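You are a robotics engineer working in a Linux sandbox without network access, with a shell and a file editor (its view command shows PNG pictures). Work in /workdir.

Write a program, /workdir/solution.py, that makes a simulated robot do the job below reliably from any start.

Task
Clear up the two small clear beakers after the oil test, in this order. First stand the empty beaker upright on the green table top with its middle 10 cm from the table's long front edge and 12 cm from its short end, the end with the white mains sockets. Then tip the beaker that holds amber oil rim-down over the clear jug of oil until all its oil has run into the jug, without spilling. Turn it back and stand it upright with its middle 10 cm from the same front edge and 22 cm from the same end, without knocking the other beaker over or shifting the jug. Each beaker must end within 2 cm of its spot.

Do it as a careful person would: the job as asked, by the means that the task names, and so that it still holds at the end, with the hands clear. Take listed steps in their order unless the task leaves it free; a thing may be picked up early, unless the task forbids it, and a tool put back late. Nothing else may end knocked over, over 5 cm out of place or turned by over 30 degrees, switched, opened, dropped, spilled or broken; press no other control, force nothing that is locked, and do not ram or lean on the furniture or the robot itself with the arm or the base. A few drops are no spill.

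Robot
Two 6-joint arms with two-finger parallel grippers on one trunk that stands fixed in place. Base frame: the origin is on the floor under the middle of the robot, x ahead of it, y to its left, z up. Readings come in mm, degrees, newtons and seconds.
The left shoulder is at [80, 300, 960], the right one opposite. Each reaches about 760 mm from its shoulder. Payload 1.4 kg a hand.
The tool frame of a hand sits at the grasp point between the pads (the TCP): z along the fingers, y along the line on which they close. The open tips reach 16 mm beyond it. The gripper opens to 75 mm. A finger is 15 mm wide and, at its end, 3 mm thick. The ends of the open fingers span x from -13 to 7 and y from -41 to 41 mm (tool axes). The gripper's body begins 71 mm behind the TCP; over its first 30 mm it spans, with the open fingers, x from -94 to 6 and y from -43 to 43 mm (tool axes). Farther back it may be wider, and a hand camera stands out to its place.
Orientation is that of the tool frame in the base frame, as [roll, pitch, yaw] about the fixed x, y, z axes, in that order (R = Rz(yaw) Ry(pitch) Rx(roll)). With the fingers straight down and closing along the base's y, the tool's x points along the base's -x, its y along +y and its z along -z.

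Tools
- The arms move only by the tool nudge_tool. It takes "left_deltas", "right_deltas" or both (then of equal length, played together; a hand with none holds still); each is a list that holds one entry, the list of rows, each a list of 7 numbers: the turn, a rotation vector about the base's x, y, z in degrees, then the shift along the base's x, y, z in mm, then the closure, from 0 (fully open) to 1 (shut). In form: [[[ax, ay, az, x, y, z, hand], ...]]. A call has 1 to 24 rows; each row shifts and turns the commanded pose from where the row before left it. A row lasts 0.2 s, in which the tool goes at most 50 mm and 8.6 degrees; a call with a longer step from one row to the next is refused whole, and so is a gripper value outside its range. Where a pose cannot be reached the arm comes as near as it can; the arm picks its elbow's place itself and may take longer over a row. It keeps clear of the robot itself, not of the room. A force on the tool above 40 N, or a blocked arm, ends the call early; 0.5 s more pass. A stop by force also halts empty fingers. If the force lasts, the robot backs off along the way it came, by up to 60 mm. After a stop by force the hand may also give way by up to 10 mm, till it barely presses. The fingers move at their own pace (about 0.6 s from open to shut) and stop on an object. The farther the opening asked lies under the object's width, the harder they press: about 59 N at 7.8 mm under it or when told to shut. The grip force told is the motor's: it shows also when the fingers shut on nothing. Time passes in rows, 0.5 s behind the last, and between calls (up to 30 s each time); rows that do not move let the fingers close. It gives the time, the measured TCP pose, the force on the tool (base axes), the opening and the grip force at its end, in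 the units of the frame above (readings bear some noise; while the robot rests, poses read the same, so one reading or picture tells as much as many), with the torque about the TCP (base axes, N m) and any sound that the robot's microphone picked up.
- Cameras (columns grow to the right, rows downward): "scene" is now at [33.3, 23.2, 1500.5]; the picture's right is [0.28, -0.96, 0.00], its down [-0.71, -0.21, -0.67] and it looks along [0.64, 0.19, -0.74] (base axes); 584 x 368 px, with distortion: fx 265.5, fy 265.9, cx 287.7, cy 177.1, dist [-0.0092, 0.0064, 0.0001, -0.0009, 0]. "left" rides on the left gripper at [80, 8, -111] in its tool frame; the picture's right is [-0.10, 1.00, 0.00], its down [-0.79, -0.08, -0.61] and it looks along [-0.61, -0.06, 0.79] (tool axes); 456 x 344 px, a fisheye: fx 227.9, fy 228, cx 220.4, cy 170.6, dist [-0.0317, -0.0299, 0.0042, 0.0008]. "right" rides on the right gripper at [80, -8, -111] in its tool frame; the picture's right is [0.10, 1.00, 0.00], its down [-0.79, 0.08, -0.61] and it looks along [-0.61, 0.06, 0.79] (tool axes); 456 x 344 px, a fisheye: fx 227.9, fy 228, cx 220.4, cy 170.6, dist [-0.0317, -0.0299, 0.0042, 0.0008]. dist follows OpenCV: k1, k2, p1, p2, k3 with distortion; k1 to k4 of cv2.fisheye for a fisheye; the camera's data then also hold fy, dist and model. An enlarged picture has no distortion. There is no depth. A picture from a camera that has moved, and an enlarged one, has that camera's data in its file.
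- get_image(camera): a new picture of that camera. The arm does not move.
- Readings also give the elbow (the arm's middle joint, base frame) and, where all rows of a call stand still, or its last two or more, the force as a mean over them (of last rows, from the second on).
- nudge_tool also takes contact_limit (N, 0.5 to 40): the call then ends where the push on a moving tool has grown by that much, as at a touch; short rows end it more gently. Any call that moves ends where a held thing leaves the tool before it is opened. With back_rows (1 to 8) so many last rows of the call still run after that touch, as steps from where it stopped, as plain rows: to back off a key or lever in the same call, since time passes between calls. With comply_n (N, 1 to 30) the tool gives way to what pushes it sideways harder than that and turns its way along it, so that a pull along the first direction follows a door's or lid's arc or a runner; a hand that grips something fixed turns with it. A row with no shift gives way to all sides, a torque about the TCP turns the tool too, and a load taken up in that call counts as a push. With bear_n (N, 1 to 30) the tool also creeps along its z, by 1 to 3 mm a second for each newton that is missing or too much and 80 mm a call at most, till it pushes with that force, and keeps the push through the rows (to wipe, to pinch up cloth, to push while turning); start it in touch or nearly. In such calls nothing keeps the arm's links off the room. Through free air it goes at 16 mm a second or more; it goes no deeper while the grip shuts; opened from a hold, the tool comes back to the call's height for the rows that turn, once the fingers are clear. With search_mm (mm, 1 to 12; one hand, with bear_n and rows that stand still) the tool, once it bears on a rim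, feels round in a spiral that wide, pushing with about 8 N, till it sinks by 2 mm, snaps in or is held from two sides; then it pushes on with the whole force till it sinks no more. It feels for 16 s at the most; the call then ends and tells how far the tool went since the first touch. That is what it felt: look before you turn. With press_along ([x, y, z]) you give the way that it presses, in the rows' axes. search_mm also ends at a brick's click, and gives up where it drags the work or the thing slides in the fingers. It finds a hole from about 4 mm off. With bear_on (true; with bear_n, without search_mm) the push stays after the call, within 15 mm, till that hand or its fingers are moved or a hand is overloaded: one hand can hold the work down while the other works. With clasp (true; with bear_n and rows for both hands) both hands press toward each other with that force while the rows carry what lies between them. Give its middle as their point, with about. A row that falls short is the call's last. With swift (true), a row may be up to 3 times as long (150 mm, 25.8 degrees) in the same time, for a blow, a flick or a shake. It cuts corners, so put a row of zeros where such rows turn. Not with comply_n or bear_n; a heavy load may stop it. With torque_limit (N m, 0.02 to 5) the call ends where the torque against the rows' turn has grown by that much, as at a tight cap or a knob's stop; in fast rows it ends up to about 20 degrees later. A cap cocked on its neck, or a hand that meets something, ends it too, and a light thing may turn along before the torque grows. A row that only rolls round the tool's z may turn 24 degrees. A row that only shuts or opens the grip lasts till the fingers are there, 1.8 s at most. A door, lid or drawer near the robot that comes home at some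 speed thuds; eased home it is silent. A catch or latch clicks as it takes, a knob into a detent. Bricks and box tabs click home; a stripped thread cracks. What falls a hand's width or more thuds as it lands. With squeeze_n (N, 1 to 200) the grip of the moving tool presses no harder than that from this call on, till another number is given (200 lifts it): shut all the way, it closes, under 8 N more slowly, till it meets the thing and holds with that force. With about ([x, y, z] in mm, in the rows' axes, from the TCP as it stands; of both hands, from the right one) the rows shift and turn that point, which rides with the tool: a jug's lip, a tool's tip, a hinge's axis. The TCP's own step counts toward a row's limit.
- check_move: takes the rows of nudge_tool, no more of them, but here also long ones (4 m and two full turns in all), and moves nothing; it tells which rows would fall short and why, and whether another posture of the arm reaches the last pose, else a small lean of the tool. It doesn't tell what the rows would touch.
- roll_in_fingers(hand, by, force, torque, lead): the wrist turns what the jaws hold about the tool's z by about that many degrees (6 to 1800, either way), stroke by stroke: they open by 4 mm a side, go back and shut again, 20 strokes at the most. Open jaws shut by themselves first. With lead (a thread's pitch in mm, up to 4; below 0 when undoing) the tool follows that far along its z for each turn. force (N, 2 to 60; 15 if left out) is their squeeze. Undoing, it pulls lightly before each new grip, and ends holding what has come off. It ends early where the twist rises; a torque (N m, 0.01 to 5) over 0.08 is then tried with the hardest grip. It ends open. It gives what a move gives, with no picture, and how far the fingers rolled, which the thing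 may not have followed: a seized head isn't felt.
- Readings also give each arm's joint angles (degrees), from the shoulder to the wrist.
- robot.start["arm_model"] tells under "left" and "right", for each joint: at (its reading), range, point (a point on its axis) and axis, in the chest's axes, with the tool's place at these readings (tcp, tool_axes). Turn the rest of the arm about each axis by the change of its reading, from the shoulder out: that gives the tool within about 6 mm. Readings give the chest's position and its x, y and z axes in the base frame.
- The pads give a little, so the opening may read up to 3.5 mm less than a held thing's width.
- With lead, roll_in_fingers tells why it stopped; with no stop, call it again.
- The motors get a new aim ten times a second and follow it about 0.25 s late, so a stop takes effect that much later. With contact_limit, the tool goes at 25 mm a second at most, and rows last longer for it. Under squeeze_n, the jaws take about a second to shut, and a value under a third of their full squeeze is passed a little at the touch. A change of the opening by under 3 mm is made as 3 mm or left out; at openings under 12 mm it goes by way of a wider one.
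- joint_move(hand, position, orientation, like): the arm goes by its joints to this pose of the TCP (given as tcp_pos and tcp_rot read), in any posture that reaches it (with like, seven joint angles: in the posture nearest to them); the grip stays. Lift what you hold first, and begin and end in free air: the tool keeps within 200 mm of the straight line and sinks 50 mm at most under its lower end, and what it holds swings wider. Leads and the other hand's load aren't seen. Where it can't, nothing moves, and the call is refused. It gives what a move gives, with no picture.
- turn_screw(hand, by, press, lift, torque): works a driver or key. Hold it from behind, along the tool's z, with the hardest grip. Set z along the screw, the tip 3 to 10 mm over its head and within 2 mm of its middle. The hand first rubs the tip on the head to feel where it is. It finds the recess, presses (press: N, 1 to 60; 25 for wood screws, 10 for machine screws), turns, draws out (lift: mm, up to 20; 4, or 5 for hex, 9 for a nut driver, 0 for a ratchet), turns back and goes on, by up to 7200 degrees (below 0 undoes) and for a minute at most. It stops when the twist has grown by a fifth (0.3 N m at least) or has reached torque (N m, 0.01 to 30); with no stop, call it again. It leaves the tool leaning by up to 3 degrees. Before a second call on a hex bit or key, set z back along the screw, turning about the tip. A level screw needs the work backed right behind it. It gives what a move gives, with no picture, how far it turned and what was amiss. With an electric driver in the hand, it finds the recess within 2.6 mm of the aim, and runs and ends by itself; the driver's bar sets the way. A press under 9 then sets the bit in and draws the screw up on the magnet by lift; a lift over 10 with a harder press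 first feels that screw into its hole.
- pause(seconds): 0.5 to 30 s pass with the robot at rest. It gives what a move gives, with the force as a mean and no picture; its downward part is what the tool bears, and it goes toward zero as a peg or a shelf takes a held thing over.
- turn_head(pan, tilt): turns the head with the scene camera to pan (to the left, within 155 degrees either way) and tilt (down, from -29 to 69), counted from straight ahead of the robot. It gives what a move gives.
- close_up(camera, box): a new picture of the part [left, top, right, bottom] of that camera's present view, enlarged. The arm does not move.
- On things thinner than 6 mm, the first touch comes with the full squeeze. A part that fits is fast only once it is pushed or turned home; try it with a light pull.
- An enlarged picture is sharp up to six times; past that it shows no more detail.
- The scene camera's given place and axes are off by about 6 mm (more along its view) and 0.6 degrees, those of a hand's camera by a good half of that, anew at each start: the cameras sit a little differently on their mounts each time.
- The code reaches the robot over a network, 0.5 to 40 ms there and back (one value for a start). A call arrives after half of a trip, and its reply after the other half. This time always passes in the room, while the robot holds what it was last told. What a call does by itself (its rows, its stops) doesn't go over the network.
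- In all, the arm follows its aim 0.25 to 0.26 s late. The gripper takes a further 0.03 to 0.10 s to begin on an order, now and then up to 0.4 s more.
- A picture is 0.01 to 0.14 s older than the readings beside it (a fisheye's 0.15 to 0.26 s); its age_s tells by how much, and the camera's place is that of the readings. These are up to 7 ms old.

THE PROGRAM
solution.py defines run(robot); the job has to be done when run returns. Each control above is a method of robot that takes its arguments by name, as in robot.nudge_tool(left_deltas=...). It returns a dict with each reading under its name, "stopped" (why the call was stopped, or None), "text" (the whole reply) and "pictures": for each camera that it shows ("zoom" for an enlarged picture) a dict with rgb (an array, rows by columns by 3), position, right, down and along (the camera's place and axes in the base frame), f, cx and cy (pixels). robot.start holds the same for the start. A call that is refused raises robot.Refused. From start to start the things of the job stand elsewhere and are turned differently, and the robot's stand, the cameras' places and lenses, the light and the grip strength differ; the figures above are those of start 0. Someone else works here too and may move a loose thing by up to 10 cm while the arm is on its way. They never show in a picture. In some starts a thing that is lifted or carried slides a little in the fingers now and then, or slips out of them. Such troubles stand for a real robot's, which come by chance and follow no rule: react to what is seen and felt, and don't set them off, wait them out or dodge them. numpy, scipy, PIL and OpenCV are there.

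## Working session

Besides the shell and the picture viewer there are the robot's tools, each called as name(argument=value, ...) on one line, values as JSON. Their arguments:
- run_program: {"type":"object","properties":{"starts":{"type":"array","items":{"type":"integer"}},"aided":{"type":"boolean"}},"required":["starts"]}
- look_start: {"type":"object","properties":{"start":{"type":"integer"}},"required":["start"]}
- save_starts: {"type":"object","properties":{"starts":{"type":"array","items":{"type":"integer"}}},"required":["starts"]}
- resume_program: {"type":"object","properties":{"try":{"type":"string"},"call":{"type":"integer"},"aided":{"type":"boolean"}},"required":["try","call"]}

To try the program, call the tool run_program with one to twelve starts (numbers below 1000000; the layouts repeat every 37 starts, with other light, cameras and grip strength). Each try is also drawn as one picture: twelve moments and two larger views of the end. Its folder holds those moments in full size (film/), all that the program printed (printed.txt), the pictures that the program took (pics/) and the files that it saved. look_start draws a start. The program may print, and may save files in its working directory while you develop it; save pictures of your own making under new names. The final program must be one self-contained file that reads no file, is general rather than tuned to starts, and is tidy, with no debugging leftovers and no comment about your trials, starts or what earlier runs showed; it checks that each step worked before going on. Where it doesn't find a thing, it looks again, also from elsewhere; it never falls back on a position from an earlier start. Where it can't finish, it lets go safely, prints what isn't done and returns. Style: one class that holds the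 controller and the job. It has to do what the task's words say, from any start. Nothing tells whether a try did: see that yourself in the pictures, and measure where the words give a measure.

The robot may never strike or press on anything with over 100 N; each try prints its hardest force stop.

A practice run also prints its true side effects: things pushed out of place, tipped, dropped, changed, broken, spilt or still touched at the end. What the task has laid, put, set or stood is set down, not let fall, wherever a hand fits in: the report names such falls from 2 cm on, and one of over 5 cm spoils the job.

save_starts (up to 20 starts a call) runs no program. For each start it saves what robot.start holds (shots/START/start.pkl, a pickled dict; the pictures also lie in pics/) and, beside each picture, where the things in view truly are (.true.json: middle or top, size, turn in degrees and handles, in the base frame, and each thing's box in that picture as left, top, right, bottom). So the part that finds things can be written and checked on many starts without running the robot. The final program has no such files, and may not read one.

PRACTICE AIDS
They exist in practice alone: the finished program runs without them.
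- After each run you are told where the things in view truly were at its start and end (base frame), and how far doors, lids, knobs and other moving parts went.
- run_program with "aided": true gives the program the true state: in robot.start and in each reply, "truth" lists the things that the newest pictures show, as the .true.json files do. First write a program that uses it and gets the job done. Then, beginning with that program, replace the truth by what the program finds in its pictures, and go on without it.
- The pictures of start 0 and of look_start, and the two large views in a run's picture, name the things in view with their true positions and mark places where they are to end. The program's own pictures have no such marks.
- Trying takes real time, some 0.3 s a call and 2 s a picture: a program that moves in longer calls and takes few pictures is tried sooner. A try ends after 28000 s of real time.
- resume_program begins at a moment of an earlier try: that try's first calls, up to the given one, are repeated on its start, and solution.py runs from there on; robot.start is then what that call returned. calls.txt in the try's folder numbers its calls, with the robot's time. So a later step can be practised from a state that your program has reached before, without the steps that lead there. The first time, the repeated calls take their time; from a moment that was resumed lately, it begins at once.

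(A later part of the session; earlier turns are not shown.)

```bash
cd /workdir; ls; wc -l src/*; cat mk.sh; cat src/a_head.py src/b_move.py
```

```text
__pycache__
base.py
dev.py
ed.py
f.sh
kin.py
lg.sh
lst.py
mk.sh
mont.py
pics
rp.py
runs
shots
solution.py
src
src_013
start0
t0.py
t1.py
t10.py
t11.py
t12.py
t13.py
t14.py
t15.py
t16.py
t17.py
t18.py
t19.py
t2.py
t3.py
t4.py
t5.py
t6.py
t7.py
t8.py
t9.py
tiles.pkl
v1.py
v2.py
v3.py
v4.py
v5.py
  217 src/a_head.py
   87 src/b_move.py
  199 src/c_see.py
  107 src/d_hand.py
  148 src/e_plan.py
  198 src/f_job.py
  956 total
#!/bin/sh
cd /workdir; cat src/[a-f]_*.py > solution.py
[ "$1" = final ] || cat dev.py $1 >> solution.py
python3 -m py_compile solution.py && wc -l solution.py
"""Stand the empty beaker on its spot, pour the other one into the jug and stand it beside the first.

Lengths are in mm, angles in degrees.  A thing's place is the middle of its foot.  A hand's stance is
(x, y, z, heading, slant): the fingers point along the heading and down by the slant, and close level.
"""
import itertools

import cv2
import numpy as np
from scipy.interpolate import interp1d
from scipy.ndimage import map_coordinates
from scipy.spatial.transform import Rotation, Slerp

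UP = np.array([0.0, 0.0, 1.0])
SIDE = {"left": 1, "right": -1}

TABLE_HEIGHT = 800.0
EMPTY, OILED = "empty beaker", "oil beaker"
SPOTS = {EMPTY: (120.0, 100.0), OILED: (220.0, 100.0)}  # from the end, from the front
FREE_STRIP = (900.0, 285.0)  # along the front edge, and back to the instruments
INSTRUMENT_HEIGHT = 90.0

BEAKER = (33.5, 35.8, 78.0)  # foot radius, rim radius, height
WALL_EDGES = ((0.0, 32.5, 1.0), (7.0, 35.0, 30.0))  # foot and sides as seen from near: from, radius, height
OIL_EDGES = ((2.5, 30.8, 1.0), (4.0, 31.3, 12.0))
JUG = (49.0, 60.0, 145.0)
JUG_OIL = (46.5, 47.5, 39.0)
HANDLE = ((64, 134), (80, 133), (92, 126), (97, 110), (96, 90), (95.5, 70), (95, 50), (94, 35))  # radius, height
JUG_PARTS = ((0, 60), (96, 12), (76, 12), (-54, 20))  # body, handle and spout: toward the handle, radius
SURE = 0.65  # match of an outline from which a thing counts as found

GRIP_HEIGHT = 53.0
GRIP_SLANT = 30.0
LOWEST_HOLD = 85.0  # of a foot under the tool: a beaker that slides is caught by its rim
CARRY_HEIGHT = 45.0
CHECK_HEIGHT = 30.0  # at which a held beaker still has the green top behind it
SPOT_TOLERANCE = 11.0
APPROACH = ((100.0, 60.0), (62.0, 10.0), (36.0, 0.0), (22.0, 0.0))  # behind and above the grip
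OVER_ALL = 1010.0, 1055.0  # heights for an empty hand and a loaded one
PARKED = (200.0, 560.0, 1040.0, 60.0, 50.0)
POUR_TILTS = (115.0, 150.0)  # least and most
BRIMMING_TILT = 58.0  # no oil runs out before it
POUR_STRETCHES = ((0, 28), (0, 25), (12, 20), (28, 15))  # for ever farther jugs: the aim's shift, the gap over the rim
LIP_SHORT = 12.0  # of the jug's middle
DRAIN_SECONDS = 10.0
BEARABLE = 1.6  # strain
MOST_STEPS = 14

# The left arm: its root, its links, its wrist in the tool frame, and the ranges of its joints after the first.
ARM_ROOT = (60.0, 300.0, 960.0)
LINKS = (20.0, 264.0, 252.2, 74.0)
FOREARM_KINK = 13.76
WRIST = (-44.2, 0.0, -166.3)
JOINT_RANGES = ((-88, 118), (0, 175), (-88, 88), (-88, 88), (-118, 118))
DECK = (155.0, 845.0)  # front and top of the trunk's deck

# Balls (x, y, z, radius) in the tool frame that cover the open hand, its wrist, its camera and that camera's sight.
HAND = np.array([(x, side * y, z, 2) for side in (1, -1) for x, y, z in (
    (4, 39, 14), (4, 43, -10), (4, 50, -30), (4, 60, -52), (4, 60, -66), (4, 42, -85), (-8, 39, 14),
    (-28, 41, -10), (-48, 46, -30), (-25, 60, -58), (-55, 60, -58), (-92, 55, -52), (-92, 55, -66),
    (-92, 42, -100))] + [(4, 0, -72, 2), (-92, 0, -66, 2), (-44, 0, -110, 32), (-44, 0, -166, 52),
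                         (15, 0, -120, 8), (40, 0, -120, 8), (63, 0, -120, 8), (88, 0, -120, 14),
                         (30, 0, -70, 18)], float)


def unit(vector):
    return vector / np.linalg.norm(vector, axis=-1, keepdims=True)


def level(heading):
    """The level unit vector with that heading."""
    angle = np.radians(heading)
    return np.stack([np.cos(angle), np.sin(angle), np.zeros_like(angle)], -1)


def grid(*ranges):
    """All combinations of values about zero, each given as (greatest, step)."""
    values = [step * np.arange(-(most // step), most // step + 1) for most, step in ranges]
    return np.stack(np.meshgrid(*values, indexing="ij"), -1).reshape(-1, len(ranges))


def turn(vector):
    """Rotation matrices of rotation vectors."""
    vector = np.asarray(vector, float)
    return Rotation.from_rotvec(vector.reshape(-1, 3), degrees=True).as_matrix().reshape(vector.shape + (3,))


def turn_between(old, new):
    return Rotation.from_matrix(new @ old.T).as_rotvec(degrees=True)


def stance_pose(stance):
    """The tool's places and axes (as columns) in these stances."""
    stance = np.asarray(stance, float)
    slant = np.radians(stance[..., 4:5])
    across = level(stance[..., 3] + 90)
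    along = np.cos(slant) * level(stance[..., 3]) - np.sin(slant) * UP
    return stance[..., :3], np.stack([np.cross(across, along), across, along], -1)


def beaker_frame(axis):
    """Ahead, sideways and up (as rows, in the tool frame) for a beaker with that axis between the fingers."""
    ahead = unit(np.cross((0, 1, 0), axis))
    return np.array([ahead, np.cross(axis, ahead), axis])


def project(picture, points):
    """Pixels of these points; a lens's slight distortion is left out, enlarged pictures have none."""
    offset = points - picture["position"]
    flat = np.stack([offset @ picture["right"], offset @ picture["down"]], -1)
    depth = (offset @ picture["along"])[..., None]
    if picture.get("model") == "fisheye":
        radius = np.linalg.norm(flat, axis=-1, keepdims=True) + 1e-9
        flat = flat / radius * np.arctan2(radius, depth)
    else:
        flat = flat / np.maximum(depth, 1.0)
    return picture["f"] * flat + (picture["cx"], picture["cy"])


def sample(image, pixels, outside=0.0):
    return map_coordinates(image, [pixels[..., 1], pixels[..., 0]], order=1, cval=outside)


def shades(picture, blur=1.0):
    """Clear plastic shows as paleness against the green top, oil as amber."""
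    smooth = cv2.GaussianBlur(picture["rgb"].astype(np.float32), (0, 0), blur) + 8
    red, green, blue = np.log(smooth).transpose(2, 0, 1)
    return {"pale": (red + blue) / 2 - green, "amber": red - blue, "red": red - green,
            "light": (red + green + blue) / 3, "green": smooth[..., 1] - (smooth[..., 0] + smooth[..., 2]) / 2}


def outline(eye, foot, shape, axis=UP, count=16):
    """Points round a vessel's outline as seen from the eye (foot, side, rim, side), and their tangents."""
    low, high, height = shape
    sight = eye - foot
    rise = (sight * axis).sum(-1, keepdims=True)
    toward = sight - rise * axis
    span = np.linalg.norm(toward, axis=-1, keepdims=True)
    toward = toward / span
    across = np.cross(axis, toward)
    half = np.arccos(np.clip((low + (high - low) / height * rise) / span, -1, 1))
    part = (np.arange(count) + 0.5) / count
    near, far, edge = half * (2 * part - 1), half + 2 * (np.pi - half) * part, half + 0 * part
    angle = np.concatenate([np.where(rise > 0, near, far[..., ::-1]), edge,
                            np.where(rise > height, far, near[..., ::-1]), -edge], -1)[..., None]
    up = np.concatenate([0 * part, part, 0 * part + 1, part[::-1]])[:, None]
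    spoke = np.cos(angle) * toward[..., None, :] + np.sin(angle) * across[..., None, :]
    axis = axis[..., None, :]
    points = foot[..., None, :] + (low + (high - low) * up) * spoke + height * up * axis
    tangents = np.where((up == 0) | (up == 1), np.cross(axis, spoke), axis + (high - low) / height * spoke)
    return points, tangents


def outward(picture, points, tangents, inside):
    """Pixels of these edge points, and the edge's normals in the picture that lead away from inside."""
    pixels = project(picture, points)
    normals = unit(project(picture, points + tangents) - pixels)[..., ::-1] * (1, -1)
    away = ((pixels - project(picture, inside)) * normals).sum(-1, keepdims=True)
    return pixels, np.where(away < 0, -normals, normals)


def edge_sensor(image, faint):
    """A function that tells, from -1 to 1, how surely the image falls off at pixels along normals."""
    slope = -np.stack(np.gradient(image))
    down, across = slope / np.sqrt((slope ** 2).sum(0) + faint ** 2)
    return lambda pixels, normals: sample(across, pixels) * normals[..., 0] + sample(down, pixels) * normals[..., 1]


def wall_sensor(picture, distance, by_oil):
    """The same for the outermost edge of oil, or of a clear wall, which pales the green top and dims glare."""
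    scale = picture["f"] / distance
    shade = shades(picture, 0.4 * scale)
    red = np.clip(shade["red"] - np.percentile(shade["red"], 25), -0.1, 0.3)
    glare = np.maximum(shade["light"] - np.median(shade["light"][red < 0]), 0)
    cues = [(np.clip(shade["amber"], 0.1, 0.7), 0.08, 0.4)] if by_oil else [(red, 0.03, 0.3), (-glare, 0.06, -0.2)]

    def sense(pixels, normals, step=0.6):
        senses, outermost = [], 1.0
        for image, faint, outside in cues:
            inner, outer, beyond = (sample(image, pixels + scale * mm * normals, outside)
                                    for mm in (-step, step, step + 4))
            outermost = outermost / (1 + (np.maximum(outer - beyond, 0) / 0.1) ** 2)
            senses.append(outermost * (beyond < outside) * (inner - outer) / np.hypot(inner - outer, faint))
        return np.max(senses, axis=0)

    return sense


def fit_edges(picture, sense, model, guess, doubt, reaches):
    """Adjusts a model (values -> points, tangents, inside) to the edges sensed within so many pixels of it.

    Returns the values and, for each point, whether it lies on an edge.
    """
    values = guess = np.asarray(guess, float)
    stiffness = np.diag(np.broadcast_to(2.0 / np.asarray(doubt), guess.shape) ** 2)
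    for reach in reaches:
        pixels, normals = outward(picture, *model(values))
        offsets = np.arange(-reach, reach + 0.1, 0.25)
        falls = sense(pixels + offsets[:, None, None] * normals, normals)
        best = falls.argmax(0)
        clear = np.clip(falls.max(0), 0, 1) * (np.abs(offsets[best]) < reach)
        slopes = np.array([((project(picture, model(values + nudge)[0]) - pixels) * normals).sum(1)
                           for nudge in np.eye(len(values))])
        change = np.zeros(len(values))
        for scale in np.geomspace(reach, reach / 3, 8):
            weighted = slopes * clear ** 2 / (1 + ((change @ slopes - offsets[best]) / scale) ** 2) ** 2
            change = np.linalg.solve(weighted @ slopes.T + stiffness,
                                     weighted @ offsets[best] + stiffness @ (guess - values))
        values = values + change
    return values, (clear > 0.45) & (np.abs(change @ slopes - offsets[best]) < 0.6 * reach)


class BeakerJob:
    """The controller of both arms and the job that they do."""

    class Setback(Exception):
        """A step did not work; the hands are cleared, the table is looked over and it is tried anew."""

    def __init__(self, robot):
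        self.robot, self.state = robot, robot.start
        self.closure = dict.fromkeys(SIDE, 0.0)
        self.offset = {hand: np.zeros(3) for hand in SIDE}  # an arm's readings less the head camera's measure
        self.trim = {hand: np.eye(3) for hand in SIDE}  # a tool's read axes in its true ones
        self.eyes = {hand: self.hand_camera(hand) for hand in SIDE}
        self.eye_quality = dict.fromkeys(SIDE, 0.0)
        self.view = self.gaze = self.corner = self.edges = self.handle = None
        self.places, self.in_sight = {}, set()
        self.poor_views = []  # places at which a hand's camera missed a beaker, and the ways that it looked
        self.holder = self.held = self.grasp = None  # the grasp is the beaker's foot and axis in the tool frame
        self.oil_left, self.pours = True, 0
        self.settings = dict.fromkeys(SPOTS, 0)

    # ---------------------------------------------------------------- moving

    def reading(self, hand):
        angles = self.state[hand + "_tcp_rot"]
        return np.array(self.state[hand + "_tcp_pos"]), Rotation.from_euler("xyz", angles, degrees=True).as_matrix()

    def pose(self, hand):
        """The tool's place and axes, corrected by what its camera has seen."""
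        place, axes = self.reading(hand)
        return place - self.offset[hand], axes @ self.trim[hand].T

    def stance(self, hand):
        place, axes = self.pose(hand)
        heading = np.degrees(np.arctan2(-axes[0, 1], axes[1, 1]))
        return np.r_[place, heading, np.degrees(np.arctan2(-axes[2, 2], axes[:, 2] @ level(heading)))]

    def gripping(self, hand):
        return self.closure[hand] > 0 and 62 < self.state[hand + "_opening"] < 73.5

    def nudge(self, hand, rows, **options):
        """Plays rows (turn, shift) and checks that the arm ran free and still holds what it held."""
        rows = [[*map(float, row), self.closure[hand]] for row in rows]
        self.state = self.robot.nudge_tool(**{hand + "_deltas": [rows]}, **options)
        if hand == self.holder and not self.gripping(hand):
            self.places[self.held] = self.held_foot() * (1, 1, 0) + TABLE_HEIGHT * UP
            self.holder = None
            raise self.Setback(f"the {self.held} slipped out of the fingers")
        if self.state["stopped"]:
            raise self.Setback(f"the {hand} arm was stopped: {self.state['stopped']}")

    def follow(self, hand, places, axes, pace=1.0):
        """Takes the tool through these poses; pace 1 is 150 mm or 30 degrees a second."""
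        place, turned = self.pose(hand)
        places, turns = np.vstack([place, places]), Rotation.from_matrix([turned, *axes])
        angles = np.degrees((turns[1:] * turns[:-1].inv()).magnitude())
        lengths = np.maximum(np.linalg.norm(np.diff(places, axis=0), axis=1) / 30, angles / 6) / pace + 1e-6
        marks = np.r_[0, np.cumsum(lengths)]
        times = np.linspace(0, marks[-1], int(marks[-1]) + 2)
        places, turns = interp1d(marks, places, axis=0)(times), Slerp(marks, turns)(times)
        rows = np.c_[(turns[1:] * turns[:-1].inv()).as_rotvec(degrees=True), np.diff(places, axis=0)]
        for part in np.array_split(np.arange(len(rows)), len(rows) // 23 + 1):
            place, turned = self.pose(hand)
            lag = np.r_[turn_between(turned, turns[int(part[0])].as_matrix()), places[part[0]] - place]
            if np.linalg.norm(lag[3:]) > 50 or np.linalg.norm(lag[:3]) > 20:
                raise self.Setback(f"the {hand} arm did not follow its path")
            self.nudge(hand, [*(rows[part] + lag / len(part)), np.zeros(6)])

    def reach(self, hand, place, axes, sideways=2.0, tries=4):
        """Goes straight to a pose, and on by what friction leaves of the way, but does not bear down."""
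        push = 0.0
        for _ in range(tries):
            here, turned = self.pose(hand)
            miss = place - here
            if abs(miss @ axes[:, 1]) < sideways and np.linalg.norm(miss) < 3 * sideways and \
                    np.linalg.norm(turn_between(turned, axes)) < 2:
                break
            self.follow(hand, [place], [axes], 0.4)
            push += self.pose(hand)[0][2] - place[2]
            if push > 28:
                self.nudge(hand, [np.r_[0, 0, 0, min(push, 45) * UP], np.zeros(6)])
                raise self.Setback(f"the {hand} hand has come down on something")
        if np.linalg.norm(place - self.pose(hand)[0]) > 15:
            raise self.Setback(f"the {hand} hand did not get where it should")

    def set_fingers(self, hand, closure):
        self.closure[hand] = closure
        self.nudge(hand, np.zeros((6, 6)))

    def held_foot(self):
        place, axes = self.pose(self.holder)
        return place + axes @ self.grasp[0]
```

```bash
cd /workdir; cat src/c_see.py src/d_hand.py
```

```text
    # ---------------------------------------------------------------- the head's camera

    def on_table(self, along, back):
        """The place that far from the table's end and from its front edge."""
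        return self.corner + np.multiply.outer(along, self.edges[0]) + np.multiply.outer(back, self.edges[1])

    def from_edges(self, places):
        return (places - self.corner) @ np.linalg.pinv(self.edges)

    def enlarge(self, camera, view, points, margin):
        """An enlarged picture of the part of that camera's view which holds these points."""
        pixels = project(view, np.reshape(points, (-1, 3)))
        size = np.array(view["rgb"].shape[1::-1])
        low = np.clip(pixels.min(0) - margin, 0, size - 40)
        high = np.clip(pixels.max(0) + margin, low + 40, size)
        return self.robot.close_up(camera=camera, box=[int(value) for value in (*low, *high)])["pictures"]["zoom"]

    def aim_head(self, pan, tilt):
        self.state = self.robot.turn_head(pan=float(pan), tilt=float(tilt))
        self.view = self.robot.get_image(camera="scene")["pictures"]["scene"]

    def overview(self):
        """A picture of the strip along the table's front edge."""
        strip = self.on_table(*np.meshgrid((-50, FREE_STRIP[0]), (-50, FREE_STRIP[1])))
        return self.enlarge("scene", self.view, [strip, strip + BEAKER[2] * UP], 4)

    def rough_corner(self):
        """Takes the near corner of the green top from the head's plain view; tells whether there is one."""
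        pale = shades(self.view)["pale"]
        grey, green = np.percentile(pale, (65, 4))
        cell, origin = 5.0, np.array([0.0, -1200.0])
        ground = np.stack(np.meshgrid(np.arange(0, 1700, cell), np.arange(-1200, 1200, cell), TABLE_HEIGHT), -1)
        mask = sample(pale, project(self.view, ground[:, :, 0])) < (grey + green) / 2
        mask = cv2.morphologyEx(mask.astype(np.uint8), cv2.MORPH_OPEN, np.ones((9, 9), np.uint8))
        shapes = cv2.findContours(mask, cv2.RETR_EXTERNAL, cv2.CHAIN_APPROX_NONE)[0]
        shapes = [shape for shape in shapes if cv2.contourArea(shape) * cell ** 2 > 1e5]
        if not shapes:
            return False
        border = origin + cell * np.concatenate(shapes)[:, 0]
        choices = []
        for heading in np.arange(0.0, 360.0):
            edges = level(np.array([heading, heading - 90]))
            spread = border @ edges[:, :2].T
            least = np.percentile(spread, 2, axis=0)
            close = (spread - least).max(1) < 600
            support = (np.abs(spread[close] - least) < 9).sum(0).min()
            corner = least @ edges + TABLE_HEIGHT * UP
            if least[1] > 0 and support > 25:
                choices.append((support - np.linalg.norm(least) / 5, corner, edges))
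        if choices:
            _, self.corner, self.edges = max(choices, key=lambda choice: choice[0])
        return bool(choices)

    def exact_corner(self, picture):
        """Fits the top's front edge and end in an enlarged picture; tells whether both are there."""
        green = shades(picture, 0.8)["green"]
        stations, depths = np.arange(40.0, 440.0, 4.0), np.arange(55.0, -45.0, -0.5)
        lines = []
        for edge, inward in (self.edges, self.edges[::-1]):
            ground = self.corner + stations[:, None, None] * edge + depths[:, None] * inward
            profiles = sample(green, project(picture, ground), np.nan).reshape(-1, 5, len(depths)).mean(1)
            falls = np.nan_to_num((profiles[:, :-10] - profiles[:, 10:]) / np.nanpercentile(profiles, 80))
            found = []
            for station, fall in zip(stations.reshape(-1, 5).mean(1), falls):
                first = np.argmax(fall > max(0.2, 0.45 * fall.max()))
                if fall[first] > 0.2:
                    found.append((station, depths[first + 5 + fall[first:first + 10].argmax()]))
            if len(found) < 8:
                return False
            along, depth = np.transpose(found)
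            tries = [np.polyfit(along[[a, b]], depth[[a, b]], 1) for a, b in itertools.combinations(range(len(along)), 2)]
            agree = max((np.abs(np.polyval(line, along) - depth) < 1.5 for line in tries), key=np.sum)
            if agree.sum() < 8:
                return False
            slope, shift = np.polyfit(along[agree], depth[agree], 1)
            lines.append((self.corner + shift * inward, unit(edge + slope * inward)))
        edges = np.array([direction for _, direction in lines])
        if abs(edges[0] @ edges[1]) > 0.06:
            return False
        self.corner = lines[0][0] + edges[0] * ((lines[1][0] - lines[0][0]) @ np.linalg.pinv(edges))[0]
        self.edges = edges
        return True

    def find_table(self):
        for pan, tilt in ((0, 50), (-20, 55), (20, 45), (-45, 55), (45, 50)):
            self.aim_head(pan, tilt)
            if self.rough_corner() and self.exact_corner(self.overview()):
                sight = unit(self.on_table(FREE_STRIP[0] / 2, FREE_STRIP[1] / 2) - self.view["position"])
                self.gaze = np.degrees([np.arctan2(sight[1], sight[0]) / 2, np.arcsin(-sight[2])])
                return
        raise self.Setback("the table's corner was not found")

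    def vessels(self, picture, image, shape, faint):
        """Places on the free strip where the image shows such a vessel, with how well its outline matches."""
        places = self.on_table(*np.meshgrid(np.arange(20, FREE_STRIP[0], 3.0), np.arange(20, FREE_STRIP[1], 3.0)))
        eye, middle = picture["position"], shape[2] / 2 * UP
        edges = outward(picture, *outline(eye, places, shape, count=8), places[..., None, :] + middle)
        match = edge_sensor(cv2.GaussianBlur(image, (0, 0), 1.0), faint)(*edges).mean(-1)
        sense = edge_sensor(image, 2 * faint)

        def model(spot):
            foot = np.r_[spot, TABLE_HEIGHT]
            return *outline(eye, foot, shape), foot + middle

        found = []
        while len(found) < 5 and match.max() > 0.4:
            place = places[np.unravel_index(match.argmax(), match.shape)]
            spot = fit_edges(picture, sense, model, place[:2], 10.0, (3, 2))[0]
            found.append((np.r_[spot, TABLE_HEIGHT], match.max()))
            match[np.linalg.norm(places - place, axis=-1) < 1.6 * shape[0]] = 0
        return found

    @staticmethod
    def disc(picture, image, middle, radius):
        """The image's values over a level disc."""
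        rings = np.multiply.outer(radius * np.sqrt(np.linspace(0.05, 1, 6)), level(np.arange(0.0, 360.0, 15.0)))
        return sample(image, project(picture, middle + rings.reshape(-1, 3)))

    def sightings(self):
        """What may be the jug and what may be a beaker, best first, and the picture that shows them."""
        picture = self.overview()
        shade = shades(picture)
        jugs = self.vessels(picture, np.minimum(shade["amber"], 0.7), JUG_OIL, 0.03)
        return jugs, self.vessels(picture, shade["pale"], BEAKER, 0.006), picture

    def find_handle(self):
        """Sees which way the jug's handle points, by the thin lines along its two sides."""
        headings = np.arange(0.0, 360.0)
        curve = interp1d(range(len(HANDLE)), HANDLE, axis=0)(np.linspace(0, len(HANDLE) - 1, 22))
        points = self.places["jug"] + curve[:, :1] * level(headings)[:, None] + curve[:, 1:] * UP
        picture = self.enlarge("scene", self.view, points, 5)
        sense = edge_sensor(shades(picture)["light"], 0.012)
        tangents = np.gradient(points, axis=1)
        across = unit(np.cross(tangents, points - picture["position"]))
        half = np.hypot(5, 8.7 * (across * level(headings + 90)[:, None]).sum(-1, keepdims=True))
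        lines = np.abs([[sense(*outward(picture, points + side * (half + slack) * across, tangents, points))
                         for slack in np.linspace(-2, 2, 6)] for side in (1, -1)])
        match = lines.max(1).min(0).mean(1)
        if self.handle is None or match.max() > SURE + 0.1:
            self.handle = level(headings[match.argmax()])

    def survey(self):
        """With the arms parked, finds the jug and both beakers, and sees which one holds oil."""
        for pan, tilt in (self.gaze, self.gaze + (15, -6), self.gaze + (-15, 6)):
            self.aim_head(pan, tilt)
            if not self.exact_corner(self.overview()):
                continue
            jugs, beakers, picture = self.sightings()
            jugs = [place for place, match in jugs if match > SURE]
            beakers = [place for place, match in beakers
                       if match > SURE and jugs and np.linalg.norm(place - jugs[0]) > JUG[0] + BEAKER[0]][:2]
            if len(beakers) == 2:
                break
        else:
            raise self.Setback("the jug and two upright beakers were not found")
        amber = shades(picture)["amber"]
        oil = [(self.disc(picture, amber, place + 8 * UP, 24) > 0.25).mean() for place in beakers]
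        if max(oil) > 0.4 or not self.places:
            swap = oil[0] > oil[1]
        else:
            apart = np.linalg.norm(np.array(beakers)[:, None] - [self.places[EMPTY], self.places[OILED]], axis=-1)
            swap = apart[0, 1] ** 2 + apart[1, 0] ** 2 < apart[0, 0] ** 2 + apart[1, 1] ** 2
        self.places = {"jug": jugs[0], EMPTY: beakers[int(swap)], OILED: beakers[1 - int(swap)]}
        self.oil_left = bool(max(oil) > 0.4 or not self.pours)
        self.find_handle()

    def hidden(self, place, radius):
        """Whether an arm may stand between the head's camera and a thing at that place."""
        eye = self.view["position"]
        sight = unit(place + 30 * UP - eye)
        for hand, side in SIDE.items():
            tool, axes = self.pose(hand)
            joints = [tool + axes @ WRIST, self.state[hand + "_elbow"], np.multiply(ARM_ROOT, (1, side, 1))]
            arm = interp1d(range(3), joints, axis=0)(np.linspace(0, 2, 15))
            middles, radii = np.vstack([tool + HAND[:, :3] @ axes.T, arm]), np.r_[HAND[:, 3] + 10, np.full(15, 50)]
            if (np.linalg.norm(np.cross(middles - eye, sight), axis=1) < radii + radius).any():
                return True
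        return False

    def anything_moved(self):
        """Looks past the arms at the things on the table, and notes the new places of those that were moved."""
        jugs, beakers, _ = self.sightings()
        moved, self.in_sight = False, set()
        for name, place in self.places.items():
            seen, radius = (jugs, JUG[0]) if name == "jug" else (beakers, BEAKER[0])
            if any(np.linalg.norm(spot - place) < 10 for spot, _ in seen):
                self.in_sight.add(name)
            if name in self.in_sight or self.holder and name == self.held:
                continue
            others = [other for key, other in self.places.items() if key != name]
            new = [spot for spot, match in seen if match > SURE and np.linalg.norm(spot - place) < 140
                   and np.linalg.norm(np.subtract(others, spot), axis=1).min() > 2 * BEAKER[0]]
            if new:
                self.places[name] = new[0]
                if name == "jug":
                    self.find_handle()
            moved |= bool(new) or not self.hidden(place, radius)
        return moved

    # ---------------------------------------------------------------- the hands' cameras

    def hand_camera(self, hand):
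        """That hand's camera in its tool frame."""
        picture, (place, axes) = self.robot.start["pictures"][hand], self.reading(hand)
        camera = {name: unit(picture[name] @ axes) for name in ("right", "down", "along")}
        return {**picture, **camera, "position": (picture["position"] - place) @ axes}

    def hand_picture(self, hand, points, margin):
        """An enlarged picture of these points, with its camera in the tool frame."""
        eye = self.eyes[hand]
        picture = self.enlarge(hand, eye, points, margin)
        return {**picture, **{name: eye[name] for name in ("position", "right", "down", "along")}}

    def adjust_eye(self, hand):
        """Finds how the camera sits on its mount from where it shows the edges of the open fingers."""
        z = np.linspace(8.0, -40.0, 17)
        inner = np.stack([0.7 * z + 0.0005 * z ** 2 - 17.0, 0 * z + 37.5, z], -1)
        outer = np.stack([0 * z + 6.0, 42.9 - 0.2 * z + 0.0042 * z ** 2, z], -1)
        edges = np.array([inner, outer, inner * (1, -1, 1), outer * (1, -1, 1)])
        points, inside = edges.reshape(-1, 3), edges[[1, 0, 3, 2]].reshape(-1, 3)
        tangents = np.gradient(edges, axis=1).reshape(-1, 3)
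        picture = self.hand_picture(hand, points, 20)
        sense = edge_sensor(-shades(picture)["light"], 0.06)
        shifts = grid((14, 1.75), (8, 1.0), (15, 3.0))[:, None]
        match = sense(*outward(picture, points + shifts, tangents, inside + shifts)).mean(-1)
        shift, seen = fit_edges(picture, sense, lambda shift: (points + shift, tangents, inside + shift),
                                shifts[match.argmax(), 0], 10.0, (4, 2.5))
        if seen.mean() > max(self.eye_quality[hand], 0.4):
            self.eye_quality[hand] = seen.mean()
            self.eyes[hand]["position"] = self.eyes[hand]["position"] - shift

    def sight_beaker(self, hand, foot, axis, doubt, least=0.6, by_oil=False):
        """The foot and axis of a beaker in the tool frame, or None.

        They are sought within doubt of those given: ahead, sideways and up, and leaning ahead and sideways.
        """
        eye, frame, doubt = self.eyes[hand]["position"], beaker_frame(axis), np.array(doubt, float)
        pivot = foot + GRIP_HEIGHT * axis

        def placed(values):
            leaning = unit(axis + np.tan(np.radians(values[..., 3:])) @ frame[:2])
            return pivot + values[..., :3] @ frame - GRIP_HEIGHT * leaning, leaning

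        def model(values, count=20):
            foot, axis = placed(values)
            base, wall = (outline(eye, foot + start * axis, (radius, radius, height), axis, count + more)
                          for (start, radius, height), more in zip(OIL_EDGES if by_oil else WALL_EDGES, (2, 0)))
            sides = np.r_[count:2 * count, 3 * count:4 * count]
            points, tangents = (np.concatenate([low[..., 1:count + 1, :], high[..., sides, :]], -2)
                                for low, high in zip(base, wall))
            return points, tangents, (foot + 20 * axis)[..., None, :]

        def match(choices, count, step):
            return sense(*outward(picture, *model(choices, count)), step) @ np.repeat((0.6, 0.2, 0.2), count) / count

        def merit(choices, count, step):
            return match(choices, count, step) - 0.08 * np.minimum((choices / spread) ** 2, 1).sum(-1)

        spread = np.minimum(2 * doubt + (0, 0, 0, 12, 2), (12, 12, 15, 20, 20))
        steps = np.maximum(doubt / (9, 18, 18, 1e3, 1e3), (4, 1.5, 1.5, 6, 4))
        choices, nearby = grid(*zip(doubt, steps)), grid(*zip(np.minimum(doubt, 0.7 * steps), steps / 3))
        picture = self.hand_picture(hand, model(choices[::7] * (0.5, 1, 1, 1, 1), 3)[0], 12)
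        sense = wall_sensor(picture, np.linalg.norm(foot - eye), by_oil)
        rough = np.concatenate([merit(part, 7, 1.4) for part in np.array_split(choices, 10)])
        fits = []
        for _ in range(10):
            guess = choices[rough.argmax()]
            rough[(np.abs(choices - guess) < 1.5 * steps).all(1)] = -np.inf
            guess = guess + nearby[merit(guess + nearby, 8, 0.7).argmax()]
            fits.append(fit_edges(picture, sense, model, guess, np.minimum(doubt / 4, 5), (6, 4, 3))[0])
        best = fits[merit(np.array(fits), 20, 0.8).argmax()]
        return placed(best) if match(best, 20, 0.8) > least else None

    def missed_along(self, name):
        """The directions along which a hand's camera has missed that beaker where it stands now."""
        return [way for place, way in self.poor_views if np.linalg.norm(place - self.places[name]) < 12]

    def locate_hand(self, hand, name, first):
        """Corrects the hand's pose by where its camera shows a beaker that stands on the table."""
        place, axes = self.pose(hand)
        doubt = (45, 45, 40, 4, 8) if first else (54, 18, 15, 4, 5)
        misses = len(self.missed_along(name))
        sighted = self.sight_beaker(hand, (self.places[name] - place) @ axes, UP @ axes, doubt,
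                                    max(0.6 - 0.05 * misses, 0.5))
        plausible = 16 if not first else np.inf if name in self.in_sight else 28 + 10 * misses
        if sighted is None or np.linalg.norm((place + axes @ sighted[0] - self.places[name])[:2]) > plausible:
            self.poor_views.append((self.places[name], level(self.stance(hand)[3])))
            raise self.Setback(f"the hand's camera does not show the {name} where it should be")
        foot, axis = sighted
        axes = turn(np.degrees(np.cross(axes @ axis, UP))) @ axes
        read_place, read_axes = self.reading(hand)
        self.trim[hand] = axes.T @ read_axes
        self.offset[hand] = read_place + axes @ foot - self.places[name]

    def check_grasp(self):
        """Sees how the beaker sits in the fingers now; tells whether it was seen."""
        by_oil = self.held == OILED and not self.pours
        sighted = self.sight_beaker(self.holder, *self.grasp, (16, 1.5, 34, 24, 1.0), by_oil=by_oil)
        self.grasp = sighted or self.grasp
        return sighted is not None

    def firmly_held(self):
        """Whether the fingers are round the beaker's middle and well under its rim."""
        ahead, _, up = beaker_frame(self.grasp[1]) @ self.grasp[0]
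        return abs(ahead) < 13 and -up < BEAKER[2] - 8
```

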